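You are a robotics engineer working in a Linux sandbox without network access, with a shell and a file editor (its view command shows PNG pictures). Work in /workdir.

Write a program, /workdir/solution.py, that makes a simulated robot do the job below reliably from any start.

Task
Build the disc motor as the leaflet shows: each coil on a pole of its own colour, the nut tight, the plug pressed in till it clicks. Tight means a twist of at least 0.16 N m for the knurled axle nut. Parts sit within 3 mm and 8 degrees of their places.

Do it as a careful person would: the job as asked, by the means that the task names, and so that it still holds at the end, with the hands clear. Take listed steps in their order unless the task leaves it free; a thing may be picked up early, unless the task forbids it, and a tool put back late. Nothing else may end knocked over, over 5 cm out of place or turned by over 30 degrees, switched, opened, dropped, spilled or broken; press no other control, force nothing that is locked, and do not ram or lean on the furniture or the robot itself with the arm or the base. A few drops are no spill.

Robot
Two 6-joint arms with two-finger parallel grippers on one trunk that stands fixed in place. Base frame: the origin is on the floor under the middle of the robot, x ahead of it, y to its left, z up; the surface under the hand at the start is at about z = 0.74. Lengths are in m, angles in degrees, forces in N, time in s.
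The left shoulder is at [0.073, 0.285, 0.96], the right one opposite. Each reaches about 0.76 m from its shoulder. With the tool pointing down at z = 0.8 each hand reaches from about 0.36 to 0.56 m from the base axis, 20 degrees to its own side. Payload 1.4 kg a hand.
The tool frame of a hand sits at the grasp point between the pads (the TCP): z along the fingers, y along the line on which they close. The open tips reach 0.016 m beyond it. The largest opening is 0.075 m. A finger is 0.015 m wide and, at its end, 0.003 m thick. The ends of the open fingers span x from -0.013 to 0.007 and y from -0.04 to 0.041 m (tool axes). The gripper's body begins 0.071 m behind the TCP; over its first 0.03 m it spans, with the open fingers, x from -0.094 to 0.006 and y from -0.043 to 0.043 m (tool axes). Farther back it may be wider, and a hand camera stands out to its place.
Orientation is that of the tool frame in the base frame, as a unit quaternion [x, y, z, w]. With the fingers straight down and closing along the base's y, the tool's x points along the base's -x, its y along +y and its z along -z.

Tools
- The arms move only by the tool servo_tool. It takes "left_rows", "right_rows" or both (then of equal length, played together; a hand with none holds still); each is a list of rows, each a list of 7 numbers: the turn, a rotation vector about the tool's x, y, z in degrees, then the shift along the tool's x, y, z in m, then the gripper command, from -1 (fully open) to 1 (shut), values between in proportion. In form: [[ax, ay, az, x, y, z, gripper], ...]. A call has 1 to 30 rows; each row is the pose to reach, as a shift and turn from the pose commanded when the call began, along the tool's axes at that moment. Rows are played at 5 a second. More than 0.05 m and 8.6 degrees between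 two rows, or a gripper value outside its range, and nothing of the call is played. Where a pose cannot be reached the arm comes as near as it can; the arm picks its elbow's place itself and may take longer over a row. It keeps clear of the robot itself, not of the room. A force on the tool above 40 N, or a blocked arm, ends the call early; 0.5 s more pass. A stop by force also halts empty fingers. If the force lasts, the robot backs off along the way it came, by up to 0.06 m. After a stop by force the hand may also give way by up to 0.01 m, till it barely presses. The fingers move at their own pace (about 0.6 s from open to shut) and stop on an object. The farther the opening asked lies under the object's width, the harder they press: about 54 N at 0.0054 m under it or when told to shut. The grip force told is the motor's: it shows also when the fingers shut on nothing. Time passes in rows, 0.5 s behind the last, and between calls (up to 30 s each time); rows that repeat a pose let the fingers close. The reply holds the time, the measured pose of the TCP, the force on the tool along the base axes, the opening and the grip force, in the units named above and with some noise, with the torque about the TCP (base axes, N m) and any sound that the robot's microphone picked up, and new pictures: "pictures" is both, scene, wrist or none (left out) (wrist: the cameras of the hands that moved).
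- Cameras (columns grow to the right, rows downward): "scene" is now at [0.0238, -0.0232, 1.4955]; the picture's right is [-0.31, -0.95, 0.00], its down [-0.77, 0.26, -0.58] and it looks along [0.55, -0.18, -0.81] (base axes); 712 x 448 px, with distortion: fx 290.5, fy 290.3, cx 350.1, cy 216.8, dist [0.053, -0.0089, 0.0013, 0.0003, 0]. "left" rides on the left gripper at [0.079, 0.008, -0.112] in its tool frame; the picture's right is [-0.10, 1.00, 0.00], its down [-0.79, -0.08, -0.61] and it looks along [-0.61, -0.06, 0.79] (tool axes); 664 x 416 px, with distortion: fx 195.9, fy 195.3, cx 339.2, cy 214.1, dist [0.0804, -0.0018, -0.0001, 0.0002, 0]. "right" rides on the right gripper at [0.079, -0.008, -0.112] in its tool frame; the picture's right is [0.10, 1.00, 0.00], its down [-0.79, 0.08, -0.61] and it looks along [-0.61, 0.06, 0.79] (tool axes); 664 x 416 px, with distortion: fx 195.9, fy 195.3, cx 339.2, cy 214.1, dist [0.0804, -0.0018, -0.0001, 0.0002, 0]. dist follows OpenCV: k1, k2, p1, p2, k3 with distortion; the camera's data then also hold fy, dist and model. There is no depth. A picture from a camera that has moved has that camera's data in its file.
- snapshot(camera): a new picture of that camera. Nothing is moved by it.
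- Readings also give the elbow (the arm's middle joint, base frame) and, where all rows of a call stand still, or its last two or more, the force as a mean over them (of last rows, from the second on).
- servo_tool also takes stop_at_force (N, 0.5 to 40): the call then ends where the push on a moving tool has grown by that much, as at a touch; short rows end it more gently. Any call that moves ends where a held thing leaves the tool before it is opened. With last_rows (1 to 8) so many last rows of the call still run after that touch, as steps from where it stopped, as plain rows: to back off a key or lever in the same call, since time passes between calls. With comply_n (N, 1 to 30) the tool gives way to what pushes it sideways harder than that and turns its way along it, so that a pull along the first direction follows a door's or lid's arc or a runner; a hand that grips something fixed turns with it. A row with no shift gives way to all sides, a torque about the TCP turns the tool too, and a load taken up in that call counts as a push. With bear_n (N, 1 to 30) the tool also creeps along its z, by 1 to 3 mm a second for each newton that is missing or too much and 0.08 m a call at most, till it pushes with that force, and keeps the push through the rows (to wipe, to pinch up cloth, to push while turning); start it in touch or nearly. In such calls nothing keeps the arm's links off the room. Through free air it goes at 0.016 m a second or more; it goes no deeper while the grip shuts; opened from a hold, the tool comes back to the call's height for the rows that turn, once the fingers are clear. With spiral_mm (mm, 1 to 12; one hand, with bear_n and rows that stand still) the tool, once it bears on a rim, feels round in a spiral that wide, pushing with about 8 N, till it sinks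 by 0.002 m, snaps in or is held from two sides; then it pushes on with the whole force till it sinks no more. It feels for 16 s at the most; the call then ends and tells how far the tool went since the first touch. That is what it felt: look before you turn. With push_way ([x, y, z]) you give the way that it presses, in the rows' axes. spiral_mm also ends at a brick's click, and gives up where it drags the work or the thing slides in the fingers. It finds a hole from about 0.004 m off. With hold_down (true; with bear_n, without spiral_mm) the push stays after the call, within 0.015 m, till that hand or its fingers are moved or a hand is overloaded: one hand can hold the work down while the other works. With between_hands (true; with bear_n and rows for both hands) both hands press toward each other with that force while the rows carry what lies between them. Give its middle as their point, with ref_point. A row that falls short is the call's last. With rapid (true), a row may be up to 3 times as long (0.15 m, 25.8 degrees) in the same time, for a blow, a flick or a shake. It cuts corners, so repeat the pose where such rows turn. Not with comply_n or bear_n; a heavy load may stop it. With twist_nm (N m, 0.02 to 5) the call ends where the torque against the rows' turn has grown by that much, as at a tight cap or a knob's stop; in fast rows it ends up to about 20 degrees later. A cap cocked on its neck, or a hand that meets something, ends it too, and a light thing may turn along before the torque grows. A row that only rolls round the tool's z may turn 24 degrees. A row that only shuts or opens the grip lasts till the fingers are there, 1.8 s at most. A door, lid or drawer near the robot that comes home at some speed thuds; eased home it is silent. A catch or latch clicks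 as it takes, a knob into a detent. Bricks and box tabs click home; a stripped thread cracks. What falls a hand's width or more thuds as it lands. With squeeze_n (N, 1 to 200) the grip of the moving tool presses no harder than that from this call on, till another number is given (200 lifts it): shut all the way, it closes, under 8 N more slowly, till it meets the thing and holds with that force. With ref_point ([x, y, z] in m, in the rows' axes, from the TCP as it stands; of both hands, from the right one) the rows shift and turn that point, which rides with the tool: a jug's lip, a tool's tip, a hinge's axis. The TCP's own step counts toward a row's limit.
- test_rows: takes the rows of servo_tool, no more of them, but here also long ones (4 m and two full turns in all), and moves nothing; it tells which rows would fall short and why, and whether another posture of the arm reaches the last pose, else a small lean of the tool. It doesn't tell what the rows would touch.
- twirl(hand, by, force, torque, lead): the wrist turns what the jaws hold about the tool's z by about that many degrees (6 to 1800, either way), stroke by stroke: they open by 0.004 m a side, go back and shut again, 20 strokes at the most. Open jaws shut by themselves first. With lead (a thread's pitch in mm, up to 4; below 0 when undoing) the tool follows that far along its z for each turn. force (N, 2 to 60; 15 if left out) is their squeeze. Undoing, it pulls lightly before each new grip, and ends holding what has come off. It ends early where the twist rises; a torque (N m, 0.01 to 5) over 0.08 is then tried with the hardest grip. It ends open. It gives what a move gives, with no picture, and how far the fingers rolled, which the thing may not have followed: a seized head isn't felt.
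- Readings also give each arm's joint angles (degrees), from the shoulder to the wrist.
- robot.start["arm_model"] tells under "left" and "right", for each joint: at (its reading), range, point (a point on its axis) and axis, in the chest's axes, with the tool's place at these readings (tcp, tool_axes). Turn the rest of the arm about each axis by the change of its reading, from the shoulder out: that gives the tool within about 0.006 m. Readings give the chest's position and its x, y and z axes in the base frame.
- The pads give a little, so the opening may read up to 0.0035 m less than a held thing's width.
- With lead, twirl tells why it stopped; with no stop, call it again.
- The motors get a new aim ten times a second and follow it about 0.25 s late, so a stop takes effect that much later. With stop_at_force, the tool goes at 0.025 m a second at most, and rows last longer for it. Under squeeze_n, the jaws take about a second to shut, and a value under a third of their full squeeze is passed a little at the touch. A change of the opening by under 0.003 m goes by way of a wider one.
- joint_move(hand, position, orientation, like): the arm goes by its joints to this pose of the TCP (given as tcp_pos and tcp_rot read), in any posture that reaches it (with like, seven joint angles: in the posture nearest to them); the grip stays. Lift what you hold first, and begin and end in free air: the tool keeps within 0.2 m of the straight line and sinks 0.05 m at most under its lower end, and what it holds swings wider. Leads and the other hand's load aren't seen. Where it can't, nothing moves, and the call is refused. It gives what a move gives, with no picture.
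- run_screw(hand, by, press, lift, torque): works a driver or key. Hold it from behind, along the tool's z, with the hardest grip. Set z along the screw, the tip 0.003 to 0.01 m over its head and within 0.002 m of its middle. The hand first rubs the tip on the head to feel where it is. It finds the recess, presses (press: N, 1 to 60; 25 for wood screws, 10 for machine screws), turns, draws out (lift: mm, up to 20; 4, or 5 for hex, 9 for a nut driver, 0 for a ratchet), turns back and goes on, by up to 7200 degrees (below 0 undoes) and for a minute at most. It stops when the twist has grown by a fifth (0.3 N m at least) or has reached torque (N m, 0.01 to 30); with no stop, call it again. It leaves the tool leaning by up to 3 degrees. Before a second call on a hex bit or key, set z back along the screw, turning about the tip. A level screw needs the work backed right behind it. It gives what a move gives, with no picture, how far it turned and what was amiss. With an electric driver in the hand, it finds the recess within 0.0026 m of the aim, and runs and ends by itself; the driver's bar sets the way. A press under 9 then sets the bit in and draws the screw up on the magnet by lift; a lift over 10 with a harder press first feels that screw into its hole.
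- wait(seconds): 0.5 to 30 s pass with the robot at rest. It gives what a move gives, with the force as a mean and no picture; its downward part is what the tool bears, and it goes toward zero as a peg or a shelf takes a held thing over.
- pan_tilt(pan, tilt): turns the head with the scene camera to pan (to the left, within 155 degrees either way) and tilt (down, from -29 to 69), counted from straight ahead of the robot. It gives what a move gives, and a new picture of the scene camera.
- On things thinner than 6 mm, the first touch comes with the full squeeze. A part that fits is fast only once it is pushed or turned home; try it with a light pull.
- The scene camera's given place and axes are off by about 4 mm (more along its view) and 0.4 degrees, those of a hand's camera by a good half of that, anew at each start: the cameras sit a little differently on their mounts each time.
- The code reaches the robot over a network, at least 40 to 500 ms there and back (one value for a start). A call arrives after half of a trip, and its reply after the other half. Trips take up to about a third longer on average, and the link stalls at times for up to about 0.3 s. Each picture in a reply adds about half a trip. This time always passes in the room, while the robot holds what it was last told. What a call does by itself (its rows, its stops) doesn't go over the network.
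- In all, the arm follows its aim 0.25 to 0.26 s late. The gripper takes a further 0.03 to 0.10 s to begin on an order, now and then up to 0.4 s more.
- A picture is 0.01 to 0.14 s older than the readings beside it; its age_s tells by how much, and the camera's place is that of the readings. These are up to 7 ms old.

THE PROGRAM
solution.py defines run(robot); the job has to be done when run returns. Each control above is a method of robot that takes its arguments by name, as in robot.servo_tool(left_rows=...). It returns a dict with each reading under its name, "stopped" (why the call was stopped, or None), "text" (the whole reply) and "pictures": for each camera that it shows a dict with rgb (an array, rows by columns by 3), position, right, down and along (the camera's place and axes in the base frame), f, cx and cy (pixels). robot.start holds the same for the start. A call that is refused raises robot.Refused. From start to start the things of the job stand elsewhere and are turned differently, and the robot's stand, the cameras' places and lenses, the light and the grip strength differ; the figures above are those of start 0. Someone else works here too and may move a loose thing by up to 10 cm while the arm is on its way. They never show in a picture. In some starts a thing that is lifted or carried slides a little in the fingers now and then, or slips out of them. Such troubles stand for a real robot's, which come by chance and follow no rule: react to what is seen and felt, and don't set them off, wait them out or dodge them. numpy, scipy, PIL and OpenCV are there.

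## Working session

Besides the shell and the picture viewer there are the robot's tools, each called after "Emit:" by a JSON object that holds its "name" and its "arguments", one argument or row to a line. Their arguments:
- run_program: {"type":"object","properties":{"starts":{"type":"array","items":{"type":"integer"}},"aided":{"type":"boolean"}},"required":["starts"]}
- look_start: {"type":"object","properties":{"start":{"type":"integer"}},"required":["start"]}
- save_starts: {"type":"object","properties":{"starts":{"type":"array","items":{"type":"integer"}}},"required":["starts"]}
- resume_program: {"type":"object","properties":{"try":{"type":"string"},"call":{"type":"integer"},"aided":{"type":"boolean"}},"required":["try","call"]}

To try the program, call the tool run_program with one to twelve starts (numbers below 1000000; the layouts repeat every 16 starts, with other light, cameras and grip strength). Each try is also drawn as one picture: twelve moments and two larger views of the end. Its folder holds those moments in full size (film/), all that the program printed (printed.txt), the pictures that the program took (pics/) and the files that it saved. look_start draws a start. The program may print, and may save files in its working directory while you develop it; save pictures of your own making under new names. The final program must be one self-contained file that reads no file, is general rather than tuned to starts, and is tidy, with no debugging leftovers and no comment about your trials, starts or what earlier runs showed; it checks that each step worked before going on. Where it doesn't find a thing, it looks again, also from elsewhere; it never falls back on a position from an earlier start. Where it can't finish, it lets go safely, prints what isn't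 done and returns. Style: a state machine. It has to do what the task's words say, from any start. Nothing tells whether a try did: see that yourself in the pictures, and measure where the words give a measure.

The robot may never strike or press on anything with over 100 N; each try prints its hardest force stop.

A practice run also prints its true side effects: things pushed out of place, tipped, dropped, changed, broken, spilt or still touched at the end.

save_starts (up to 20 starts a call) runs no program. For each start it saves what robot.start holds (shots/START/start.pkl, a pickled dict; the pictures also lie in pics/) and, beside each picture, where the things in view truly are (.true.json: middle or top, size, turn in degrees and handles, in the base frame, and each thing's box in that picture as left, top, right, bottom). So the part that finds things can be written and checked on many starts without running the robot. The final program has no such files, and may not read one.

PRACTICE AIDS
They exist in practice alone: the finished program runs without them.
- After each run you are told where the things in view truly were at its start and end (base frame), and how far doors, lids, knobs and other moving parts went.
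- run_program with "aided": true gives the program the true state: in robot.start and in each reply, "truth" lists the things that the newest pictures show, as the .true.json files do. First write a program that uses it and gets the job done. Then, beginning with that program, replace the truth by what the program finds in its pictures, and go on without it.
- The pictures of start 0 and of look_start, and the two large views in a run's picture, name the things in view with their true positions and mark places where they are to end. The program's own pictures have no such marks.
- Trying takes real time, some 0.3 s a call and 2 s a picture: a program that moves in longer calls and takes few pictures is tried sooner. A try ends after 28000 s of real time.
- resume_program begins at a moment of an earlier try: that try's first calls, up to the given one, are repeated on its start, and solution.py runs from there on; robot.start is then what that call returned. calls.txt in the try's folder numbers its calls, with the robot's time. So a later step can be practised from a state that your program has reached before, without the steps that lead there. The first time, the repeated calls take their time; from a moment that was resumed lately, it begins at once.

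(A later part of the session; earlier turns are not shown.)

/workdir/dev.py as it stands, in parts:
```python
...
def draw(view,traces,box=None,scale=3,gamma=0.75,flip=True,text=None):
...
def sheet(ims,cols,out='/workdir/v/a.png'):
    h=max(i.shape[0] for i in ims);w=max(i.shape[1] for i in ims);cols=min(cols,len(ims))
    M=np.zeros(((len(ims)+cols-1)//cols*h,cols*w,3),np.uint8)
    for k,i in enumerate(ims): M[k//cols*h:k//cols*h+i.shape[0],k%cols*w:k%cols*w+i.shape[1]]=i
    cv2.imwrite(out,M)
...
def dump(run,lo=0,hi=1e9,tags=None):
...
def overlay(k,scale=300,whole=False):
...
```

Emit:
{"name": "run_program", "arguments": {
  "starts": [103,106,119,120,114,121,112,113,115,125,127,135],
  "aided": true
}}

```text
start 103: the program ran to its end; ended at 2013 s after 671 calls; force stops 0; side effects: none; picture: runs/025_start103/film.png
truly, at the start (base frame, m): motor stator middle [0.578, 0.0, 0.794], turned 43.0 degrees; red bobbin coil middle [0.405, 0.031, 0.752], turned -59.0 degrees; yellow bobbin coil middle [0.199, 0.056, 0.752], turned 8.0 degrees; blue bobbin coil middle [0.446, 0.202, 0.752], turned 143.0 degrees; red bobbin coil middle [0.426, -0.082, 0.752], turned 173.0 degrees; yellow bobbin coil middle [0.324, 0.015, 0.752], turned -93.0 degrees; blue bobbin coil middle [0.396, 0.432, 0.752], turned -131.0 degrees; red bobbin coil middle [0.369, 0.128, 0.752], turned -172.0 degrees; yellow bobbin coil middle [0.431, 0.097, 0.752], turned 155.0 degrees; blue bobbin coil middle [0.259, 0.296, 0.762], turned -172.0 degrees; ball bearing middle [0.539, -0.24, 0.761], turned -44.0 degrees; ball bearing middle [0.583, -0.194, 0.761], turned -44.0 degrees; bearing spacer middle [0.457, -0.144, 0.746], turned -113.0 degrees;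 rotor disc middle [0.793, -0.152, 0.758], turned 126.0 degrees; brass collar middle [0.673, -0.252, 0.759], turned 20.0 degrees; knurled axle nut middle [0.516, -0.16, 0.748], turned 134.0 degrees
truly, at the end (base frame, m): motor stator middle [0.578, 0.0, 0.794], turned 43.0 degrees; yellow bobbin coil middle [0.536, -0.051, 0.773], turned -82.0 degrees; red bobbin coil middle [0.518, -0.024, 0.773], turned 147.0 degrees; blue bobbin coil middle [0.521, 0.007, 0.773], turned -176.0 degrees; rotor disc middle [0.564, -0.013, 0.807], turned 146.0 degrees; brass collar middle [0.673, -0.252, 0.759], turned 20.0 degrees; knurled axle nut middle [0.516, -0.16, 0.748], turned 134.0 degrees; bridge plug middle [0.739, -0.346, 0.755], turned 0.0 degrees
collar: too many looks
collar: too many searches
collar: too many searches

start 106: the program ran to its end; ended at 1219 s after 550 calls; force stops 0; side effects: none; picture: runs/025_start106/film.png
truly, at the start (base frame, m): motor stator middle [0.543, -0.012, 0.794], turned -84.0 degrees; red bobbin coil middle [0.325, 0.134, 0.752], turned -46.0 degrees; yellow bobbin coil middle [0.454, 0.193, 0.752], turned 69.0 degrees; blue bobbin coil middle [0.361, 0.337, 0.752], turned -6.0 degrees; red bobbin coil middle [0.334, -0.091, 0.752], turned 113.0 degrees; yellow bobbin coil middle [0.396, 0.267, 0.752], turned 157.0 degrees; blue bobbin coil middle [0.496, 0.397, 0.762], turned 10.0 degrees; red bobbin coil middle [0.382, 0.148, 0.752], turned -139.0 degrees; yellow bobbin coil middle [0.345, 0.07, 0.752], turned -119.0 degrees; blue bobbin coil middle [0.301, -0.033, 0.752], turned -44.0 degrees; ball bearing middle [0.3, -0.219, 0.761], turned -83.0 degrees; ball bearing middle [0.363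, -0.211, 0.761], turned -83.0 degrees; bearing spacer middle [0.383, -0.075, 0.746], turned -125.0 degrees; rotor disc middle [0.561, -0.234, 0.758], turned -46.0 degrees; brass collar middle [0.291, -0.286, 0.76], turned 103.0 degrees; knurled axle nut middle [0.477, -0.355, 0.748], turned 100.0 degrees
truly, at the end (base frame, m): motor stator middle [0.543, -0.012, 0.794], turned -84.0 degrees; yellow bobbin coil middle [0.509, -0.026, 0.773], turned 108.0 degrees; red bobbin coil middle [0.494, 0.002, 0.773], turned 135.0 degrees; blue bobbin coil middle [0.502, 0.033, 0.773], turned -50.0 degrees; ball bearing middle [0.541, 0.008, 0.816], turned -63.0 degrees; rotor disc middle [0.541, 0.008, 0.807], turned -17.0 degrees; brass collar middle [0.541, 0.007, 0.828], turned 148.0 degrees; knurled axle nut middle [0.541, 0.008, 0.844], turned -177.0 degrees; bridge plug middle [0.552, -0.094, 0.781], turned 96.0 degrees
The motor is built.

start 119: the program ran to its end; ended at 1689 s after 834 calls; force stops 0; side effects: dm plug is still touched; picture: runs/025_start119/film.png
truly, at the start (base frame, m): motor stator middle [0.578, 0.0, 0.794], turned 43.0 degrees; red bobbin coil middle [0.405, 0.031, 0.752], turned -59.0 degrees; yellow bobbin coil middle [0.199, 0.056, 0.752], turned 8.0 degrees; blue bobbin coil middle [0.446, 0.202, 0.752], turned 143.0 degrees; red bobbin coil middle [0.426, -0.082, 0.752], turned 173.0 degrees; yellow bobbin coil middle [0.324, 0.015, 0.752], turned -93.0 degrees; blue bobbin coil middle [0.396, 0.432, 0.752], turned -131.0 degrees; red bobbin coil middle [0.369, 0.128, 0.752], turned -172.0 degrees; yellow bobbin coil middle [0.431, 0.097, 0.752], turned 155.0 degrees; blue bobbin coil middle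 [0.259, 0.296, 0.762], turned -172.0 degrees; ball bearing middle [0.539, -0.24, 0.761], turned -44.0 degrees; ball bearing middle [0.583, -0.194, 0.761], turned -44.0 degrees; bearing spacer middle [0.457, -0.144, 0.746], turned -113.0 degrees; rotor disc middle [0.793, -0.152, 0.758], turned 126.0 degrees; brass collar middle [0.673, -0.251, 0.759], turned 20.0 degrees; knurled axle nut middle [0.516, -0.16, 0.748], turned 134.0 degrees
truly, at the end (base frame, m): motor stator middle [0.577, 0.002, 0.794], turned 44.0 degrees; red bobbin coil middle [0.517, -0.024, 0.773], turned 48.0 degrees; yellow bobbin coil middle [0.535, -0.05, 0.773], turned -89.0 degrees; blue bobbin coil middle [0.601, 0.015, 0.773], turned 170.0 degrees; red bobbin coil middle [0.575, 0.033, 0.773], turned -158.0 degrees; yellow bobbin coil middle [0.544, 0.03, 0.773], turned 105.0 degrees; blue bobbin coil middle [0.521, 0.008, 0.773], turned 162.0 degrees; rotor disc middle [0.563, -0.013, 0.807], turned 135.0 degrees; brass collar middle [0.563, -0.012, 0.828], turned 40.0 degrees; knurled axle nut middle [0.563, -0.012, 0.844], turned -175.0 degrees; bridge plug middle [0.637, 0.059, 0.787], turned 44.0 degrees; leaflet middle [0.693, 0.224, 0.873], turned -48.0 degrees; bearing holder middle [0.605, -0.262, 0.75], turned -43.0 degrees; bobbin holder middle [0.278, 0.239, 0.749], turned -46.0 degrees; masking tape middle [1.05, -0.074, 0.752], turned -45.0 degrees
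red coil: it has slipped out of the fingers
plug: too many entries
plug: too many entries

start 120: the program ran to its end; ended at 1407 s after 705 calls; force stops 0; side effects: none; picture: runs/025_start120/film.png
truly, at the start (base frame, m): motor stator middle [0.567, -0.03, 0.794], turned 51.0 degrees; red bobbin coil middle [0.333, 0.0, 0.752], turned 35.0 degrees; yellow bobbin coil middle [0.405, 0.056, 0.752], turned -132.0 degrees; blue bobbin coil middle [0.459, 0.321, 0.752], turned 60.0 degrees; red bobbin coil middle [0.474, 0.063, 0.752], turned 26.0 degrees; yellow bobbin coil middle [0.498, 0.203, 0.752], turned 26.0 degrees; blue bobbin coil middle [0.266, 0.263, 0.753], turned 45.0 degrees; red bobbin coil middle [0.377, -0.046, 0.752], turned 165.0 degrees; yellow bobbin coil middle [0.408, 0.374, 0.752], turned -46.0 degrees; blue bobbin coil middle [0.46, -0.162, 0.752], turned 159.0 degrees; ball bearing middle [0.565, -0.268, 0.761], turned -45.0 degrees; ball bearing middle [0.611, -0.223, 0.761], turned -45.0 degrees; bearing spacer middle [0.395, -0.162, 0.746], turned 143.0 degrees; rotor disc middle [0.787, -0.143, 0.758], turned 41.0 degrees; brass collar middle [0.633, -0.299, 0.757], turned -90.0 degrees; knurled axle nut middle [0.528, -0.206, 0.748], turned 174.0 degrees
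truly, at the end (base frame, m): motor stator middle [0.593, 0.006, 0.794], turned 50.0 degrees; red bobbin coil middle [0.617, -0.039, 0.773], turned 24.0 degrees; blue bobbin coil middle [0.616, 0.021, 0.773], turned 23.0 degrees; red bobbin coil middle [0.588, 0.037, 0.773], turned 26.0 degrees; yellow bobbin coil middle [0.557, -0.05, 0.773], turned -8.0 degrees; blue bobbin coil middle [0.536, 0.006, 0.773], turned -2.0 degrees; red bobbin coil middle [0.536, -0.025, 0.773], turned 158.0 degrees; yellow bobbin coil middle [0.556, 0.031, 0.773], turned -44.0 degrees; blue bobbin coil middle [0.589, -0.055, 0.773], turned 143.0 degrees; rotor disc middle [0.581, -0.009, 0.807], turned 65.0 degrees; brass collar middle [0.58, -0.009, 0.828], turned -80.0 degrees; knurled axle nut middle [0.479, 0.315, 0.748], turned -122.0 degrees; bridge plug middle [0.745, -0.259, 0.755], turned -4.0 degrees
nut: row 1 steps farther than a row can; nothing moved
nut: row 1 steps farther than a row can; nothing moved
nut: row 1 steps farther than a row can; nothing moved
nut: row 1 steps farther than a row can; nothing moved
nut: too many entries
nut: row 1 steps farther than a row can; nothing moved
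nut: row 1 steps farther than a row can; nothing moved
nut: row 1 steps farther than a row can; nothing moved
nut: row 1 steps farther than a row can; nothing moved
Not done: nut, plug

start 114: the program ran to its end; ended at 1201 s after 555 calls; force stops 0; side effects: none; picture: runs/025_start114/film.png
truly, at the start (base frame, m): motor stator middle [0.484, 0.096, 0.794], turned -55.0 degrees; red bobbin coil middle [0.378, 0.241, 0.762], turned -167.0 degrees; yellow bobbin coil middle [0.244, 0.088, 0.752], turned 162.0 degrees; blue bobbin coil middle [0.517, 0.383, 0.752], turned 153.0 degrees; red bobbin coil middle [0.296, 0.413, 0.752], turned 43.0 degrees; yellow bobbin coil middle [0.367, -0.055, 0.752], turned 11.0 degrees; blue bobbin coil middle [0.282, 0.187, 0.762], turned 14.0 degrees; red bobbin coil middle [0.207, 0.338, 0.753], turned -140.0 degrees; yellow bobbin coil middle [0.283, 0.046, 0.752], turned -33.0 degrees; blue bobbin coil middle [0.296, 0.243, 0.762], turned 60.0 degrees; ball bearing middle [0.465, -0.191, 0.761], turned -46.0 degrees; ball bearing middle [0.511, -0.147, 0.761], turned -46.0 degrees; bearing spacer middle [0.554, -0.242, 0.756], turned -18.0 degrees; rotor disc middle [0.667, -0.073, 0.758], turned 2.0 degrees; brass collar middle [0.377, -0.146, 0.747], turned -162.0 degrees; knurled axle nut middle [0.629, -0.318, 0.748], turned -127.0 degrees
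truly, at the end (base frame, m): motor stator middle [0.484, 0.096, 0.794], turned -55.0 degrees; yellow bobbin coil middle [0.518, 0.125, 0.773], turned -180.0 degrees; blue bobbin coil middle [0.499, 0.151, 0.773], turned 73.0 degrees; red bobbin coil middle [0.433, 0.085, 0.773], turned -65.0 degrees; blue bobbin coil middle [0.425, 0.117, 0.773], turned 0.0 degrees; rotor disc middle [0.473, 0.112, 0.807], turned 44.0 degrees; knurled axle nut middle [0.472, 0.112, 0.844], turned -44.0 degrees; bridge plug middle [0.532, 0.029, 0.782], turned -55.0 degrees
The motor is built.

start 121: the program ran to its end; ended at 1321 s after 570 calls; force stops 0; side effects: none; picture: runs/025_start121/film.png
truly, at the start (base frame, m): motor stator middle [0.569, -0.048, 0.794], turned 100.0 degrees; red bobbin coil middle [0.374, 0.173, 0.752], turned 40.0 degrees; yellow bobbin coil middle [0.411, 0.229, 0.753], turned 87.0 degrees; blue bobbin coil middle [0.337, -0.005, 0.752], turned 2.0 degrees; red bobbin coil middle [0.422, -0.011, 0.752], turned 138.0 degrees; yellow bobbin coil middle [0.431, 0.082, 0.752], turned 132.0 degrees; blue bobbin coil middle [0.361, 0.106, 0.752], turned 68.0 degrees; red bobbin coil middle [0.688, 0.178, 0.752], turned 8.0 degrees; yellow bobbin coil middle [0.644, 0.374, 0.752], turned 16.0 degrees; blue bobbin coil middle [0.548, 0.387, 0.752], turned 62.0 degrees; ball bearing middle [0.384, -0.247, 0.761], turned -91.0 degrees; ball bearing middle [0.447, -0.249, 0.761], turned -91.0 degrees; bearing spacer middle [0.427, -0.465, 0.746], turned 78.0 degrees; rotor disc middle [0.597, -0.371, 0.758], turned 14.0 degrees; brass collar middle [0.393, -0.117, 0.747], turned -31.0 degrees; knurled axle nut middle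 [0.341, -0.06, 0.748], turned 172.0 degrees
truly, at the end (base frame, m): motor stator middle [0.569, -0.048, 0.794], turned 100.0 degrees; yellow bobbin coil middle [0.526, -0.059, 0.773], turned 94.0 degrees; blue bobbin coil middle [0.573, -0.021, 0.773], turned 28.0 degrees; red bobbin coil middle [0.543, -0.032, 0.773], turned -29.0 degrees; blue bobbin coil middle [0.532, -0.091, 0.773], turned -26.0 degrees; rotor disc middle [0.573, -0.068, 0.807], turned 34.0 degrees; brass collar middle [0.573, -0.067, 0.828], turned -45.0 degrees; knurled axle nut middle [0.573, -0.068, 0.844], turned -168.0 degrees; bridge plug middle [0.556, 0.033, 0.782], turned -80.0 degrees
rotor: it has slipped out of the fingers
The motor is built.

start 112: the program ran to its end; ended at 1060 s after 486 calls; force stops 0; side effects: none; picture: runs/025_start112/film.png
truly, at the start (base frame, m): motor stator middle [0.431, -0.378, 0.794], turned -101.0 degrees; red bobbin coil middle [0.417, 0.068, 0.752], turned -109.0 degrees; yellow bobbin coil middle [0.219, -0.168, 0.752], turned -6.0 degrees; blue bobbin coil middle [0.324, -0.113, 0.762], turned -152.0 degrees; red bobbin coil middle [0.512, -0.113, 0.752], turned 139.0 degrees; yellow bobbin coil middle [0.229, -0.461, 0.752], turned 164.0 degrees; blue bobbin coil middle [0.286, -0.322, 0.752], turned -6.0 degrees; red bobbin coil middle [0.323, -0.172, 0.762], turned -62.0 degrees; yellow bobbin coil middle [0.205, -0.335, 0.752], turned 154.0 degrees; blue bobbin coil middle [0.514, -0.182, 0.752], turned -20.0 degrees; ball bearing middle [0.237, -0.621, 0.761], turned -83.0 degrees; ball bearing middle [0.3, -0.614, 0.761], turned -83.0 degrees; bearing spacer middle [0.454, -0.539, 0.746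], turned -150.0 degrees; rotor disc middle [0.464, -0.758, 0.758], turned -179.0 degrees; brass collar middle [0.275, -0.546, 0.747], turned 95.0 degrees; knurled axle nut middle [0.449, -0.605, 0.748], turned 160.0 degrees
truly, at the end (base frame, m): motor stator middle [0.431, -0.378, 0.794], turned -101.0 degrees; red bobbin coil middle [0.466, -0.323, 0.773], turned 179.0 degrees; yellow bobbin coil middle [0.394, -0.382, 0.773], turned 172.0 degrees; blue bobbin coil middle [0.405, -0.322, 0.773], turned -139.0 degrees; red bobbin coil middle [0.45, -0.403, 0.773], turned 125.0 degrees; yellow bobbin coil middle [0.436, -0.311, 0.773], turned 142.0 degrees; blue bobbin coil middle [0.482, -0.352, 0.773], turned -40.0 degrees; red bobbin coil middle [0.388, -0.35, 0.773], turned -87.0 degrees; yellow bobbin coil middle [0.476, -0.383, 0.773], turned 97.0 degrees; blue bobbin coil middle [0.418, -0.402, 0.773], turned -42.0 degrees; ball bearing middle [0.435, -0.359, 0.816], turned -47.0 degrees; bearing spacer middle [0.435, -0.358, 0.805], turned -129.0 degrees; rotor disc middle [0.435, -0.358, 0.807], turned -142.0 degrees; brass collar middle [0.435, -0.359, 0.828], turned 104.0 degrees; knurled axle nut middle [0.435, -0.359, 0.844], turned -131.0 degrees; bridge plug middle [0.415, -0.459, 0.782], turned -101.0 degrees
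The motor is built.

start 113: the program ran to its end; ended at 1159 s after 493 calls; force stops 0; side effects: none; picture: runs/025_start113/film.png
truly, at the start (base frame, m): motor stator middle [0.538, -0.04, 0.794], turned -81.0 degrees; red bobbin coil middle [0.408, 0.133, 0.752], turned -107.0 degrees; yellow bobbin coil middle [0.649, 0.182, 0.752], turned -72.0 degrees; blue bobbin coil middle [0.472, 0.355, 0.762], turned -94.0 degrees; red bobbin coil middle [0.409, 0.068, 0.752], turned 95.0 degrees; yellow bobbin coil middle [0.673, 0.377, 0.752], turned -13.0 degrees; blue bobbin coil middle [0.594, 0.117, 0.752], turned 3.0 degrees; red bobbin coil middle [0.334, 0.136, 0.752], turned 60.0 degrees; yellow bobbin coil middle [0.685, 0.08, 0.752], turned 99.0 degrees; blue bobbin coil middle [0.478, 0.171, 0.757], turned -154.0 degrees; ball bearing middle [0.367, -0.232, 0.761], turned -90.0 degrees; ball bearing middle [0.431, -0.233, 0.761], turned -90.0 degrees; bearing spacer middle [0.327, 0.035, 0.746], turned 74.0 degrees; rotor disc middle [0.628, -0.395, 0.758], turned 3.0 degrees; brass collar middle [0.3, -0.164, 0.747], turned -176.0 degrees; knurled axle nut middle [0.364, -0.398, 0.753], turned -170.0 degrees
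truly, at the end (base frame, m): motor stator middle [0.538, -0.04, 0.794], turned -81.0 degrees; red bobbin coil middle [0.553, 0.024, 0.773], turned -118.0 degrees; yellow bobbin coil middle [0.581, -0.029, 0.773], turned -60.0 degrees; blue bobbin coil middle [0.534, -0.067, 0.773], turned -108.0 degrees; red bobbin coil middle [0.489, -0.026, 0.773], turned 52.0 degrees; yellow bobbin coil middle [0.52, 0.024, 0.773], turned -28.0 degrees; blue bobbin coil middle [0.576, 0.002, 0.773], turned -31.0 degrees; red bobbin coil middle [0.565, -0.057, 0.773], turned 21.0 degrees; yellow bobbin coil middle [0.504, -0.055, 0.773], turned 60.0 degrees; blue bobbin coil middle [0.496, 0.005, 0.773], turned -136.0 degrees; ball bearing middle [0.536, -0.02, 0.816], turned -76.0 degrees; rotor disc middle [0.535, -0.02, 0.807], turned 43.0 degrees; brass collar middle [0.535, -0.02, 0.828], turned 160.0 degrees; knurled axle nut middle [0.535, -0.02, 0.844], turned -35.0 degrees; bridge plug middle [0.551, -0.121, 0.782], turned 99.0 degrees
The motor is built.

start 115: the program ran to its end; ended at 1182 s after 577 calls; force stops 0; side effects: none; picture: runs/025_start115/film.png
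truly, at the start (base frame, m): motor stator middle [0.538, 0.012, 0.794], turned -92.0 degrees; red bobbin coil middle [0.699, 0.158, 0.752], turned -93.0 degrees; yellow bobbin coil middle [0.674, 0.013, 0.752], turned 139.0 degrees; blue bobbin coil middle [0.531, -0.144, 0.752], turned 137.0 degrees; red bobbin coil middle [0.406, 0.017, 0.752], turned -35.0 degrees; yellow bobbin coil middle [0.531, 0.38, 0.752], turned -57.0 degrees; blue bobbin coil middle [0.644, 0.281, 0.752], turned 155.0 degrees; red bobbin coil middle [0.364, 0.137, 0.752], turned -15.0 degrees; yellow bobbin coil middle [0.335, 0.017, 0.752], turned 37.0 degrees; blue bobbin coil middle [0.391, 0.251, 0.752], turned -161.0 degrees; ball bearing middle [0.373, -0.241, 0.761], turned -90.0 degrees; ball bearing middle [0.437, -0.241, 0.761], turned -90.0 degrees; bearing spacer middle [0.517, -0.229, 0.746], turned 59.0 degrees; rotor disc middle [0.588, -0.412, 0.758], turned -62.0 degrees; brass collar middle [0.323, -0.273, 0.747], turned 173.0 degrees; knurled axle nut middle [0.472, -0.181, 0.748], turned -38.0 degrees
truly, at the end (base frame, m): motor stator middle [0.538, 0.012, 0.794], turned -92.0 degrees; red bobbin coil middle [0.564, 0.071, 0.773], turned -106.0 degrees; yellow bobbin coil middle [0.533, 0.078, 0.773], turned -151.0 degrees; blue bobbin coil middle [0.504, 0.063, 0.773], turned 170.0 degrees; red bobbin coil middle [0.492, 0.034, 0.773], turned -23.0 degrees; yellow bobbin coil middle [0.502, 0.003, 0.773], turned -133.0 degrees; blue bobbin coil middle [0.53, -0.014, 0.773], turned 131.0 degrees; red bobbin coil middle [0.561, -0.009, 0.773], turned -25.0 degrees; yellow bobbin coil middle [0.582, 0.014, 0.773], turned 32.0 degrees; blue bobbin coil middle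 [0.583, 0.046, 0.773], turned 137.0 degrees; ball bearing middle [0.539, 0.032, 0.794], turned -74.0 degrees; ball bearing middle [0.539, 0.032, 0.816], turned -60.0 degrees; bearing spacer middle [0.539, 0.032, 0.805], turned 66.0 degrees; rotor disc middle [0.539, 0.032, 0.807], turned -14.0 degrees; brass collar middle [0.539, 0.032, 0.828], turned -174.0 degrees; knurled axle nut middle [0.539, 0.032, 0.844], turned -3.0 degrees
nut: row 1 steps farther than a row can; nothing moved
The motor is built.

start 125: the program ran to its end; ended at 1257 s after 546 calls; force stops 0; side effects: none; picture: runs/025_start125/film.png
truly, at the start (base frame, m): motor stator middle [0.547, -0.036, 0.794], turned -95.0 degrees; red bobbin coil middle [0.366, -0.051, 0.752], turned -113.0 degrees; yellow bobbin coil middle [0.741, 0.312, 0.752], turned 114.0 degrees; blue bobbin coil middle [0.709, -0.022, 0.752], turned 8.0 degrees; red bobbin coil middle [0.338, 0.062, 0.752], turned 107.0 degrees; yellow bobbin coil middle [0.366, 0.148, 0.752], turned -36.0 degrees; blue bobbin coil middle [0.383, 0.3, 0.752], turned -19.0 degrees; red bobbin coil middle [0.474, 0.127, 0.752], turned 168.0 degrees; yellow bobbin coil middle [0.697, 0.179, 0.752], turned -46.0 degrees; blue bobbin coil middle [0.396, 0.08, 0.752], turned 161.0 degrees; ball bearing middle [0.365, -0.248, 0.761], turned -99.0 degrees; ball bearing middle [0.428, -0.258, 0.761], turned -99.0 degrees; bearing spacer middle [0.329, -0.19, 0.746], turned -156.0 degrees; rotor disc middle [0.668, -0.356, 0.758], turned 7.0 degrees; brass collar middle [0.309, -0.021, 0.747], turned -102.0 degrees; knurled axle nut middle [0.486, -0.303, 0.748], turned -91.0 degrees
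truly, at the end (base frame, m): motor stator middle [0.547, -0.036, 0.794], turned -95.0 degrees; yellow bobbin coil middle [0.545, 0.03, 0.773], turned 148.0 degrees; blue bobbin coil middle [0.516, 0.016, 0.773], turned 10.0 degrees; red bobbin coil middle [0.502, -0.012, 0.773], turned 140.0 degrees; yellow bobbin coil middle [0.51, -0.043, 0.773], turned -98.0 degrees; ball bearing middle [0.549, -0.016, 0.816], turned -80.0 degrees; rotor disc middle [0.55, -0.016, 0.807], turned 33.0 degrees; brass collar middle [0.549, -0.016, 0.828], turned -83.0 degrees; knurled axle nut middle [0.549, -0.016, 0.844], turned -21.0 degrees; bridge plug middle [0.54, -0.118, 0.782], turned 84.0 degrees
The motor is built.

start 127: the program ran to its end; ended at 1072 s after 524 calls; force stops 0; side effects: none; picture: runs/025_start127/film.png
truly, at the start (base frame, m): motor stator middle [0.586, 0.174, 0.794], turned 178.0 degrees; red bobbin coil middle [0.348, 0.318, 0.752], turned -28.0 degrees; yellow bobbin coil middle [0.674, 0.379, 0.752], turned 161.0 degrees; blue bobbin coil middle [0.358, 0.26, 0.752], turned 114.0 degrees; red bobbin coil middle [0.456, 0.618, 0.752], turned 38.0 degrees; yellow bobbin coil middle [0.34, 0.425, 0.752], turned 114.0 degrees; blue bobbin coil middle [0.436, 0.251, 0.752], turned 3.0 degrees; red bobbin coil middle [0.525, 0.542, 0.753], turned -175.0 degrees; yellow bobbin coil middle [0.653, 0.47, 0.752], turned -16.0 degrees; blue bobbin coil middle [0.417, 0.082, 0.752], turned -175.0 degrees; ball bearing middle [0.394, 0.013, 0.761], turned -94.0 degrees; ball bearing middle [0.458, 0.009, 0.761], turned -94.0 degrees; bearing spacer middle [0.324, -0.122, 0.746], turned -38.0 degrees; rotor disc middle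 [0.653, -0.189, 0.758], turned -88.0 degrees; brass collar middle [0.337, -0.254, 0.747], turned -88.0 degrees; knurled axle nut middle [0.433, -0.242, 0.748], turned -152.0 degrees
truly, at the end (base frame, m): motor stator middle [0.586, 0.174, 0.794], turned 178.0 degrees; red bobbin coil middle [0.564, 0.152, 0.773], turned -64.0 degrees; yellow bobbin coil middle [0.588, 0.13, 0.773], turned 127.0 degrees; blue bobbin coil middle [0.56, 0.183, 0.773], turned 104.0 degrees; rotor disc middle [0.606, 0.173, 0.807], turned -38.0 degrees; brass collar middle [0.606, 0.173, 0.828], turned -37.0 degrees; knurled axle nut middle [0.606, 0.173, 0.844], turned -77.0 degrees; bridge plug middle [0.504, 0.176, 0.782], turned 177.0 degrees
The motor is built.

start 135: the program ran to its end; ended at 1262 s after 529 calls; force stops 0; side effects: none; picture: runs/025_start135/film.png
truly, at the start (base frame, m): motor stator middle [0.578, 0.0, 0.794], turned 43.0 degrees; red bobbin coil middle [0.405, 0.031, 0.752], turned -59.0 degrees; yellow bobbin coil middle [0.199, 0.056, 0.752], turned 8.0 degrees; blue bobbin coil middle [0.446, 0.202, 0.752], turned 143.0 degrees; red bobbin coil middle [0.426, -0.082, 0.752], turned 173.0 degrees; yellow bobbin coil middle [0.324, 0.015, 0.752], turned -93.0 degrees; blue bobbin coil middle [0.396, 0.432, 0.752], turned -131.0 degrees; red bobbin coil middle [0.369, 0.128, 0.752], turned -172.0 degrees; yellow bobbin coil middle [0.431, 0.097, 0.752], turned 155.0 degrees; blue bobbin coil middle [0.259, 0.296, 0.762], turned -172.0 degrees; ball bearing middle [0.539, -0.24, 0.761], turned -44.0 degrees; ball bearing middle [0.583, -0.194, 0.761], turned -44.0 degrees; bearing spacer middle [0.457, -0.144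, 0.746], turned -113.0 degrees; rotor disc middle [0.793, -0.152, 0.758], turned 126.0 degrees; brass collar middle [0.673, -0.251, 0.759], turned 20.0 degrees; knurled axle nut middle [0.516, -0.16, 0.748], turned 134.0 degrees
truly, at the end (base frame, m): motor stator middle [0.578, 0.0, 0.794], turned 43.0 degrees; yellow bobbin coil middle [0.536, -0.051, 0.773], turned -82.0 degrees; red bobbin coil middle [0.518, -0.024, 0.773], turned 147.0 degrees; blue bobbin coil middle [0.521, 0.007, 0.773], turned -176.0 degrees; ball bearing middle [0.564, -0.013, 0.816], turned -27.0 degrees; rotor disc middle [0.564, -0.013, 0.807], turned 145.0 degrees; brass collar middle [0.673, -0.251, 0.759], turned 20.0 degrees; knurled axle nut middle [0.516, -0.16, 0.748], turned 134.0 degrees; bridge plug middle [0.739, -0.346, 0.755], turned 0.0 degrees
collar: too many searches
collar: too many searches
collar: too many looks
collar: too many searches
collar: too many searches
Not done: collar, nut, plug
```

```bash
cd /workdir; for r in 135 103; do echo "--- $r"; sed -n '/== survey collar/,$p' runs/025_start$r/log.txt | grep -v "== \(survey\|choose\|inspect\|decide\)" | cut -c1-210 | head -22; done; grep -h "entry " runs/025_*/log.txt | grep miss
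```

```text
--- 135
[404 813]    cands [('yellow', [672.0, -259.0, 761.0], 272, ''), ('steel', [185.0, 164.0, 751.0], 458, ''), ('steel', [183.0, 227.0, 761.0], 235, ''), ('white', [748.0, -359.0, 751.0], 816, '')]
[404 813]    plan right cost 3.2   part [ 672. -259.  757.] cant 0 joints [ 6.3 61.3 55.7 19.4 -9.5 13.1] pitch 45
[407 822]    locate score 0.69 moved [ 4.3 -1.2 -1.3] tilt 88 true-est [-2.4  1.7  2.8]
[407 822]    plan right cost 12.7 RELAY  part [ 672. -260.  759.] cant -20 joints [ 17.   75.4  34.   46.9 -31.5 -95.6] pitch 41
[409 835]    locate score 0.72 moved [ 2.5 -0.6 -8. ] tilt 87 true-est [-0.8  2.2  8.4]
[409 835]    plan None cost inf   part [ 675. -261.  750.]  None None
[412 848]    cands [('yellow', [672.0, -259.0, 761.0], 272, ''), ('steel', [185.0, 165.0, 751.0], 458, ''), ('steel', [182.0, 227.0, 761.0], 248, ''), ('steel', [1045.0, -290.0, 751.0], 226, '')]
[412 848]    plan right cost 3.2   part [ 672. -259.  757.] cant 0 joints [ 6.2 61.3 55.6 19.5 -9.5 13.1] pitch 45
[415 857]    locate score 0.73 moved [ 1.7 -2.4 -0.3] tilt 90 true-est [-1.2  3.1  1.8]
[415 857]    plan right cost 12.7 RELAY  part [ 672. -261.  759.] cant -25 joints [ 17.9  76.6  34.   43.9 -36.4 -90. ] pitch 45
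[417 869]    locate score 0.83 moved [ 3.7  0.5 -8.5] tilt 84 true-est [-1.5  1.6  8.8]
[417 869]    plan None cost inf   part [ 675. -260.  750.]  None None
[420 882]    cands [('steel', [1106.0, -227.0, 751.0], 405, ''), ('steel', [184.0, 175.0, 751.0], 315, ''), ('yellow', [671.0, -259.0, 761.0], 281, ''), ('steel', [1047.0, -293.0, 751.0], 289, '')]
[420 882]    plan None cost inf   part [1106. -227.  747.]  None None
[421 885]    cands [('steel', [184.0, 175.0, 751.0], 322, ''), ('yellow', [672.0, -259.0, 761.0], 272, ''), ('steel', [1051.0, -283.0, 751.0], 279, ''), ('steel', [182.0, 227.0, 761.0], 248, '')]
[421 885]    plan right cost 12.7 RELAY  part [184. 175. 747.] cant 0 joints [ 60.7  66.8  45.4  73.3  56.  -95.4] pitch 54
[424 902]    locate score -1.48 moved [-53.8  45.2  -0.2] tilt 0 true-est [-696.2  199.6   11.7]
[427 914]    cands [('steel', [868.0, -465.0, 751.0], 423, ''), ('yellow', [672.0, -259.0, 761.0], 272, ''), ('steel', [182.0, 227.0, 761.0], 248, ''), ('steel', [830.0, -500.0, 751.0], 246, '')]
[427 914]    plan None cost inf   part [ 868. -465.  747.]  None None
[428 918]    cands [('yellow', [671.0, -259.0, 761.0], 281, ''), ('steel', [182.0, 227.0, 761.0], 248, ''), ('steel', [185.0, 164.0, 751.0], 458, ''), ('white', [748.0, -359.0, 751.0], 820, '')]
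[428 918]    plan right cost 3.2   part [ 671. -259.  757.] cant 0 joints [ 6.3 61.2 55.9 19.3 -9.5 13.1] pitch 45
[431 926]    locate score 0.64 moved [1.8 0.2 0.6] tilt 92 true-est [1.1 0.  0.9]
--- 103
[412 892]    cands [('yellow', [677.0, -255.0, 761.0], 300, ''), ('steel', [187.0, 168.0, 751.0], 447, ''), ('steel', [1041.0, -288.0, 751.0], 242, ''), ('white', [753.0, -353.0, 751.0], 822, '')]
[412 892]    plan right cost 3.3   part [ 677. -255.  757.] cant 0 joints [ 5.7 64.7 45.9 30.7 -8.  13.7] pitch 40
[415 901]    locate score 0.73 moved [ 4.3  0.  -2.7] tilt 87 true-est [-2.8  1.2  4.2]
[415 901]    plan right cost 13.0 RELAY  part [ 677. -254.  758.] cant -25 joints [ 16.9  72.2  42.2  37.8 -31.5 -94.2] pitch 43
[417 913]    locate score 0.77 moved [ 3.2 -0.2 -7.8] tilt 85 true-est [-1.3  1.5  8.7]
[417 913]    plan None cost inf   part [ 681. -255.  749.]  None None
[420 927]    cands [('yellow', [677.0, -255.0, 761.0], 301, ''), ('steel', [1106.0, -228.0, 751.0], 446, ''), ('steel', [187.0, 166.0, 751.0], 515, ''), ('white', [753.0, -354.0, 751.0], 838, '')]
[420 927]    plan right cost 3.3   part [ 677. -255.  757.] cant 0 joints [ 5.7 64.8 45.7 30.8 -8.  13.7] pitch 40
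[423 936]    locate score 0.68 moved [ 3.4 -1.8 -2. ] tilt 84 true-est [-3.3  2.3  3.5]
[423 936]    plan right cost 14.0 RELAY  part [ 678. -255.  757.] cant -20 joints [ 16.7  75.4  34.2  46.4 -31.1 -96.2] pitch 40
[425 949]    locate score 0.72 moved [ 1.   0.4 -7.1] tilt 86 true-est [-0.4  1.8  8.8]
[425 949]    plan None cost inf   part [ 679. -255.  749.]  None None
[428 962]    cands [('yellow', [677.0, -255.0, 761.0], 300, ''), ('steel', [187.0, 169.0, 751.0], 438, ''), ('white', [753.0, -354.0, 751.0], 833, ''), ('steel', [183.0, 234.0, 761.0], 174, '')]
[428 962]    plan right cost 3.3   part [ 677. -255.  757.] cant 0 joints [ 5.7 64.7 45.9 30.7 -8.  13.7] pitch 40
[431 971]    locate score 0.64 moved [ 3.4  1.9 -1.4] tilt 93 true-est [-1.4  0.7  2.9]
[431 971]    plan right cost 13.3 RELAY  part [ 677. -255.  759.] cant -25 joints [ 17.4  77.3  30.9  47.4 -33.9 -88.2] pitch 43
[433 983]    locate score 0.80 moved [ 2.7  0.1 -7.2] tilt 83 true-est [-0.9  2.   7.6]
[433 983]    plan None cost inf   part [ 680. -255.  750.]  None None
[436 996]    cands [('steel', [187.0, 170.0, 751.0], 432, ''), ('yellow', [677.0, -255.0, 761.0], 301, ''), ('white', [753.0, -354.0, 751.0], 833, ''), ('steel', [183.0, 234.0, 761.0], 174, '')]
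[436 996]    plan left cost 9.6 RELAY  part [187. 170. 747.] cant 0 joints [-25.6  44.2 104.3  65.3 -15.1 -22.2] pitch 35
[438 1005]    locate score -1.85 moved [ 4.2 -2.3 -0.1] tilt 0 true-est [-495.3  411.7   11.6]
[440 1013]    cands [('steel', [1037.0, -291.0, 751.0], 435, ''), ('yellow', [677.0, -255.0, 761.0], 300, ''), ('steel', [187.0, 167.0, 751.0], 450, ''), ('white', [752.0, -354.0, 751.0], 795, '')]
[464 946]    entry start_thread miss [0.1 0.  3.5] [[0.541, 0.008, 0.853]]
[407 808]    entry start_thread miss [-1.  -0.5  4.9] [[0.435, -0.359, 0.853]]
[416 897]    entry start_thread miss [0.5 0.4 3.6] [[0.535, -0.02, 0.853]]
[458 902]    entry start_thread miss [0.3 0.9 2.8] [[0.472, 0.112, 0.853]]
[456 853]    entry start_thread miss [0.4 0.6 3.2] [[0.539, 0.032, 0.853]]
[488 914]    entry start_thread miss [0.3 0.2 3.4] [[0.539, 0.032, 0.853]]
[517 1082]    entry start_thread miss [-0.1 -0.   3.7] [[0.564, -0.013, 0.853]]
[469 941]    entry start_thread miss [0.3 0.6 3.3] [[0.581, -0.009, 0.853]]
[500 1002]    entry start_thread miss [0.7 0.  2.9] [[0.581, -0.009, 0.853]]
[528 1057]    entry start_thread miss [0.1 0.1 3.2] [[0.581, -0.009, 0.853]]
[558 1115]    entry start_thread miss [-0.4  0.4  3.1] [[0.581, -0.01, 0.854]]
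[606 1216]    entry start_thread miss [-0.6  0.1  3.4] [[0.581, -0.009, 0.853]]
[637 1274]    entry start_thread miss [-0.1 -0.   3.2] [[0.581, -0.009, 0.853]]
[667 1331]    entry start_thread miss [0.7 0.1 3. ] [[0.581, -0.009, 0.853]]
[696 1388]    entry start_thread miss [ 0.1 -0.1  3.2] [[0.58, -0.009, 0.853]]
[486 1041]    entry start_thread miss [-0.4 -1.6  4.3] [[0.573, -0.068, 0.853]]
[462 991]    entry start_thread miss [ 0.4 -0.3  3.8] [[0.549, -0.016, 0.853]]
[449 832]    entry start_thread miss [-2.4 -1.2  3.7] [[0.606, 0.173, 0.853]]
```

```bash
cd /workdir && grep -n -A9 "^def steps_between" src/*.py; sed -n '/== survey nut/,$p' runs/025_start120/log.txt | grep -v "== \(survey\|choose\|inspect\|decide\)" | cut -c1-190 | sed -n '1,24p'; echo; sed -n '/== survey plug/,$p' runs/025_start119/log.txt | grep -v "== \(survey\|choose\|inspect\|decide\)" | cut -c1-190 | sed -n '1,75p'
```

```text
src/a_geometry.py:57:def steps_between(start, end, step=0.012):
src/a_geometry.py-58-    """Poses along the straight way from start to end, at most step and 5 degrees apart."""
src/a_geometry.py-59-    twist = twist_between(start, end)
src/a_geometry.py-60-    count = int(np.ceil(max(norm(twist[:3]) / step, norm(twist[3:]) / (5 * DEG), 1)))
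src/a_geometry.py-61-    return [nudged(start, twist * (index + 1) / count) for index in range(count)]
src/a_geometry.py-62-
src/a_geometry.py-63-
src/a_geometry.py-64-def displacement(start, end, lever=0.06):
src/a_geometry.py-65-    """How far points of a body this big lie apart between two poses."""
src/a_geometry.py-66-    return norm(twist_between(start, end) * np.repeat([1, lever], 3))
[449 905]    cands [('red', [533.0, -203.0, 751.0], 1230, '')]
[449 905]    plan right cost 1.7   part [ 533. -203.  748.] cant 0 joints [11.2 39.8 98.6  2.6 -0.9  2.9] pitch 40
[451 913]    locate score 0.94 moved [-0.2  1.  -3.1] tilt 1 true-est [-1.   1.6  3.1]
[451 913]    plan right cost 1.8   part [ 531. -202.  747.] cant -0 joints [10.4 39.7 99.3  2.1  2.7 -1.4] pitch 40
[451 913] == grasp nut
[456 922]    hold w 30.4 sup 0.73 at [ 5.2  0.  15.1] raw [ 4.5  0.3 16.9] axis [40.1 -0. ] raw [39.5 -0. ]
[456 922] == carry nut
[457 927] == align nut
[458 927]    hold w 30.4 sup 0.74 at [ 5.1  0.2 15.8] raw [ 4.5  0.1 17. ] axis [40. -0.] raw [39.4  0. ]
[458 927]    sight True sup 0.86 n 184 corr [-0.2  1.3  0.2 -0.  -0.  -0. ]
[458 927]    held true-est [0.6 0.4 0.2] off target [ 0.7  0.8 31.8]
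[459 929] == align nut
[460 929]    hold w 30.4 sup 0.74 at [ 5.1  0.2 15.8] raw [ 4.7  0.1 17.1] axis [40. -0.] raw [39.6  0.1]
[460 929]    sight True sup 0.89 n 154 corr [-0.  -0.3 -0.9  0.   0.  -0.1]
[460 929]    held true-est [0.8 0.4 0.1] off target [-1.3 -0.3 15.9]
[461 930] == align nut
[462 930]    hold w 30.4 sup 0.72 at [ 5.1  0.2 15.8] raw [ 4.4  0.1 17.3] axis [40. -0.] raw [39.7  0.1]
[462 930]    sight True sup 0.89 n 162 corr [ 0.1 -0.2  0.6 -0.1 -0.1 -0. ]
[462 930]    held true-est [1.  0.5 0.3] off target [ 1.8  1.4 26.7]
[462 930] == enter nut
[466 935]    glide lower  lag [0.6 1.5 6. ] F [7.8 2.7 5.3] w 30.4 T [-9.  3. -8.] off [-1.1  0.6 -3.5]
[467 938]    circle 2.0 lag [0.4 1.9 5.9] F [5.1 0.6 4.9] off [-1.2  0.7 -3.6]
[468 941]    circle 3.5 lag [0.1 2.2 6.2] F [7.3 2.1 4.8] off [-1.3  0.7 -3.3]
[468 941] == check_entry nut

[575 1275]    cands [('white', [740.0, -344.0, 751.0], 846, ''), ('steel', [181.0, 175.0, 751.0], 477, '')]
[575 1275]    plan right cost 8.9 RELAY  part [ 740. -344.  755.] cant 0 joints [-5.6 78.8 23.6 28.1  6.3 -1.8] pitch 50
[578 1284]    locate score 0.99 moved [-3.4  0.5 -1.7] tilt 3 true-est None
[578 1284]    plan right cost 7.8 RELAY  part [ 735. -343.  754.] cant -0 joints [-5.7 76.7 28.2 25.5  7.1 -2.5] pitch 50
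[578 1284] == grasp plug
[583 1294]    hold w 31.0 sup 0.69 at [ 5.1 -0.  14.4] raw [ 5.4 -0.  12.4] axis [50. -0.] raw [48.1 -0.1]
[583 1294] == relay plug
[585 1301]    hold w 31.0 sup 0.58 at [ 5.5 -0.  12.3] raw [ 4.8  0.1 14. ] axis [49.2 -0. ] raw [49.9  0.3]
[591 1316]    cands [('white', [370.0, 1.0, 751.0], 737, 'F'), ('steel', [181.0, 175.0, 751.0], 475, '')]
[591 1316]    plan left cost 2.6   part [370.   1. 755.] cant 0 joints [-31.6  37.4 104.1   8.  -41.1  45.4] pitch 50
[594 1325]    locate score 0.85 moved [-6.7 -2.2 -3. ] tilt 1 true-est [-1.7  0.6  3. ]
[594 1325]    plan left cost 2.2   part [363.   2. 754.] cant -0 joints [-43.8  32.7 121.  -22.1  -0.6  -0.6] pitch 50
[596 1330]    locate score 0.98 moved [ 3.5 -5.6 -3.1] tilt 0 true-est [-5.3  0.6  4.3]
[596 1330]    plan left cost 2.2   part [364.  -1. 753.] cant -0 joints [-43.5  33.  120.6 -22.   -2.1   0.8] pitch 50
[596 1330] == grasp plug
[602 1340]    hold w 15.0 sup 0.67 at [ 7.  -0.  14.5] raw [ 7.7 -0.1 13.6] axis [50.3 -0. ] raw [49.9  1. ]
[602 1340] == carry plug
[603 1343] == align plug
[604 1343]    hold w 15.0 sup 0.62 at [ 7.4 -0.1 14. ] raw [ 8.   0.1 13.1] axis [50.2  0.2] raw [50.5  0.4]
[604 1343]    sight True sup 0.91 n 149 corr [ 0.4  2.7  0.3  0.  -0.2  0.1]
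[604 1343]    held true-est [-0.8  1.1  0. ] off target [ -0.9  -0.3 100.2]
[605 1346] == align plug
[606 1346]    hold w 15.0 sup 0.74 at [ 7.4 -0.1 14. ] raw [ 7.7 -0.2 13.6] axis [50.2  0.2] raw [49.3  0.5]
[606 1346]    sight True sup 0.66 n 222 corr [-0.3 -1.4  0.8  0.1  0.1  0. ]
[606 1346]    held true-est [-0.7  0.5 -0.6] off target [-0.7 -1.7 18.8]
[606 1346] == enter plug
[610 1350]    glide lower  lag [ 0.2 -0.8  4.5] F [-8.7  3.2  6.2] w 15.0 T [8. 2. 4.] off [ 0.5 -1.5 -1.8]
[611 1353]    circle 2.0 lag [ 0.  -2.   4.6] F [2.3 1.3 5.9] off [ 0.3 -2.7 -1.8]
[612 1356]    circle 3.5 lag [ 0.3 -2.3  4.7] F [2.9 0.  6.1] off [ 0.5 -1.9 -1.8]
[612 1356] == press plug
[613 1357]    glide press  lag [ 0.  -3.1  6.8] F [-0.7  1.7  8.1] w 15.0 T [7. 1. 0.] off [ 0.2 -2.5 -2.7]
[614 1358]    glide press  lag [-0.1 -3.1  9. ] F [-3.1  2.7 10.7] w 15.0 T [10.  7.  2.] off [ 0.  -2.8 -3.5]
[615 1360]    glide press  lag [-0.3 -3.2 11.1] F [-6.7  4.7 15. ] w 15.0 T [13.  0.  1.] off [-0.2 -2.9 -4.4]
[616 1361]    glide press  lag [-0.3 -3.3 13.3] F [-8.8  5.9 17.8] w 15.0 T [15.  6.  3.] off [-0.2 -3.  -5.3]
[617 1362]    glide press  lag [-0.3 -3.4 15.9] F [-12.5   8.6  19.7] w 15.0 T [18.  3. 11.] off [-0.3 -3.2 -5.7]
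[618 1363]    glide press  lag [-0.7 -3.4 17.8] F [-15.2  10.3  24. ] w 15.0 T [17.  0.  8.] off [-0.7 -3.3 -6.8]
[619 1364]    glide press  lag [-0.6 -3.5 20. ] F [-14.9  11.1  25.6] w 15.0 T [21.  2.  7.] off [-0.6 -3.5 -7.6]
[620 1366]    glide press  lag [-0.7 -3.5 21.8] F [-18.   13.7  29. ] w 15.0 T [20.  1. 12.] off [-0.8 -3.6 -8.8]
[620 1366] == withdraw plug
[621 1367] == align plug
[622 1367]    hold w 15.0 sup 0.69 at [ 7.4 -0.1 14. ] raw [ 8.2 -0.  14.6] axis [50.2  0.2] raw [51.2  1. ]
[622 1367]    sight True sup 0.56 n 185 corr [ 0.1  1.3  1.8 -0.1 -0.   0.1]
[622 1367]    held true-est [0.4 0.  0.8] off target [0.8 0.4 5.4]
[623 1368] == align plug
[624 1368]    hold w 15.0 sup 0.62 at [ 8.3  0.  14.4] raw [ 8.1 -0.  14.9] axis [50.9  0.4] raw [51.2  0.7]
[624 1368]    sight True sup 0.67 n 185 corr [-0.3  0.  -1.   0.1  0.   0.1]
[624 1368]    held true-est [ 0.3 -0.1  0.6] off target [-1.   1.4  7.6]
[625 1370] == align plug
[626 1370]    hold w 15.0 sup 0.72 at [ 8.3  0.  14.4] raw [ 8.2 -0.  14.8] axis [50.9  0.4] raw [51.2  1.3]
[626 1370]    sight True sup 0.65 n 210 corr [-0.4 -0.6 -0.5  0.   0.  -0. ]
[626 1370]    held true-est [-0.6  0.9  0.8] off target [-3.2  1.1 13.4]
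[626 1370] == enter plug
[630 1374]    glide lower  lag [-0.3  0.2  4.8] F [-0.3  0.1  4.3] w 15.0 T [12. 10.  3.] off [ 0.9 -0.2 -2.9]
[631 1377]    circle 2.0 lag [ 0.1 -1.1  4.3] F [3.9 0.  3.4] off [ 1.3 -1.7 -3.3]
[632 1378]    glide lower  lag [-0.1 -2.3  7.1] F [1.8 0.4 6.1] w 15.0 T [10.  2.  0.] off [ 0.5 -2.8 -4.1]
[633 1381]    circle 3.5 lag [ 0.3 -2.9  7.1] F [2.9 0.4 7.1] off [ 0.4 -3.2 -4.1]
[633 1381] == press plug
[634 1382]    glide press  lag [ 0.5 -2.9  9.4] F [0.2 1.9 8.9] w 15.0 T [9. 1. 0.] off [ 0.6 -3.1 -4.7]
[635 1384]    glide press  lag [ 0.2 -3.1 11.9] F [-2.3  2.4 11.2] w 15.0 T [12.  7.  2.] off [ 0.3 -3.5 -5.2]
[636 1385]    glide press  lag [ 0.2 -2.9 13.9] F [-14.6   6.6  15. ] w 15.0 T [ 7. -7.  7.] off [ 0.3 -3.3 -6.2]
[637 1386]    glide press  lag [ 0.2 -3.2 16.4] F [-16.5   8.3  17.5] w 15.0 T [13. -4.  3.] off [ 0.2 -3.7 -6.7]
[638 1387]    glide press  lag [-0.1 -3.3 18.5] F [-18.   10.6  20. ] w 15.0 T [15. -8.  4.] off [-0.1 -3.9 -7.6]
[639 1388]    glide press  lag [ 0.2 -3.4 21. ] F [-20.2  11.9  23.1] w 15.0 T [17. -9.  4.] off [ 0.1 -4.1 -8.1]
[640 1390]    glide press  lag [-0.2 -3.1 23.1] F [-13.4  10.7  26.1] w 15.0 T [17.  0.  5.] off [-0.3 -3.9 -8.9]
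[641 1391]    glide press  lag [-0.3 -3.3 24.9] F [-18.   12.3  29.6] w 15.0 T [16. -2.  6.] off [ -0.4  -4.2 -10.1]
[641 1391] == withdraw plug
[642 1392] == align plug
[643 1392]    hold w 15.0 sup 0.67 at [ 8.3  0.  14.4] raw [ 8.4  0.1 14.2] axis [50.9  0.4] raw [51.7  1.1]
[643 1392]    sight True sup 0.56 n 165 corr [ 0.1  0.8  0.2 -0.  -0.1  0.1]
[643 1392]    held true-est [ 0.3 -0.4  0.7] off target [0.2 0.6 1.5]
[644 1394] == align plug
[645 1394]    hold w 15.0 sup 0.66 at [ 8.3  0.  14.4] raw [ 8.  -0.1 15.2] axis [50.9  0.4] raw [50.7  1.3]
[645 1394]    sight True sup 0.61 n 176 corr [-0.9 -1.4 -1.2  0.1  0.  -0.2]
[645 1394]    held true-est [ 1.2 -0.8  0.7] off target [-0.2  0.5  4.5]
[646 1396] == align plug
```

```bash
cd /workdir && sed -n '/== survey plug/,$p' runs/025_start119/log.txt | sed -n '88,$p' | grep -E "enter|circle 3.5|withdraw|release|!!|plan|grasp|txt" | cut -c1-150 | head -50; python - <<'EOF'
from dev import *
D=dump('025_start119',603,700,('sight',))
sheet([overlay(k,320) for k in D[:4]]+[draw(k['view'],[],box=(280,110,400,230),scale=320,text=str(k['n'])) for k in D[1:9]],4)
EOF
```

```text
[649 1397] == enter plug
[655 1407]    circle 3.5 lag [ 1.1 -3.8  9.5] F [1.7 0.4 8.2] off [-0.5 -2.5 -0.7]
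[655 1407] == withdraw plug
[657 1408] == enter plug
[664 1420]    circle 3.5 lag [-0.8 -1.5  1.1] F [2.  0.1 7.1] off [-0.4 -2.  -2.4]
[672 1429] == withdraw plug
[673 1431]    txt ['heard: snap'] ['heard']
[677 1434]    txt ['heard: pop'] ['heard']
[678 1434] == enter plug
[678 1434] !! too many entries
[688 1457]    plan left cost 7.0 RELAY  part [618.  78. 789.] cant 0 joints [-25.4  57.8  53.8  28.1  17.2 -19.4] pitch 45
[691 1468]    plan None cost inf   part [618.  65. 776.]  None None
[694 1484]    plan left cost 3.8   part [449. 121. 755.] cant 0 joints [-10.8  44.   87.9  37.1 -49.3  72.5] pitch 50
[697 1493]    plan left cost 4.9   part [443. 124. 754.] cant 0 joints [-12.4  54.5  64.8  73.2 -44.6 104.5] pitch 45
[697 1493] == grasp plug
[708 1511] == enter plug
[714 1521]    circle 3.5 lag [ 0.3 -0.3  6.1] F [ 0.7  1.8 10.2] off [-1.9 -2.  -2. ]
[721 1529] == withdraw plug
[727 1534] == enter plug
[734 1545]    circle 3.5 lag [ 0.3 -2.9  9.2] F [-0.5  2.5 10.3] off [-0.  -2.4 -3. ]
[741 1554] == withdraw plug
[745 1557] == enter plug
[751 1567]    circle 3.5 lag [ 6.1 -5.2  2.7] F [ 6.7 -3.1  3.1] off [ 2.7 -1.6 -0. ]
[751 1567] == withdraw plug
[755 1570] == enter plug
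[761 1580]    circle 3.5 lag [-0.6 -1.   9.4] F [-0.2  3.3  9.3] off [-0.6 -2.  -1.7]
[768 1588] == withdraw plug
[774 1593] == enter plug
[774 1593] !! too many entries
[784 1616]    plan left cost 5.4   part [448. 118. 755.] cant 0 joints [-13.1  43.2  86.9  38.7 -44.   71. ] pitch 45
[787 1625]    plan left cost 6.2   part [441. 119. 754.] cant 0 joints [-13.1  54.1  65.5  72.1 -44.6 103.6] pitch 45
[787 1625] == grasp plug
[796 1641] == enter plug
[802 1651]    circle 3.5 lag [-0.2 -1.6  3.8] F [ 2.6 -1.   7. ] off [-0.  -1.6 -1.8]
[810 1661] == withdraw plug
[816 1665] == enter plug
[827 1681]    circle 3.5 lag [-1.1 -2.7  8.9] F [ 2.3 -1.   7.3] off [ 0.1 -2.7 -3. ]
```

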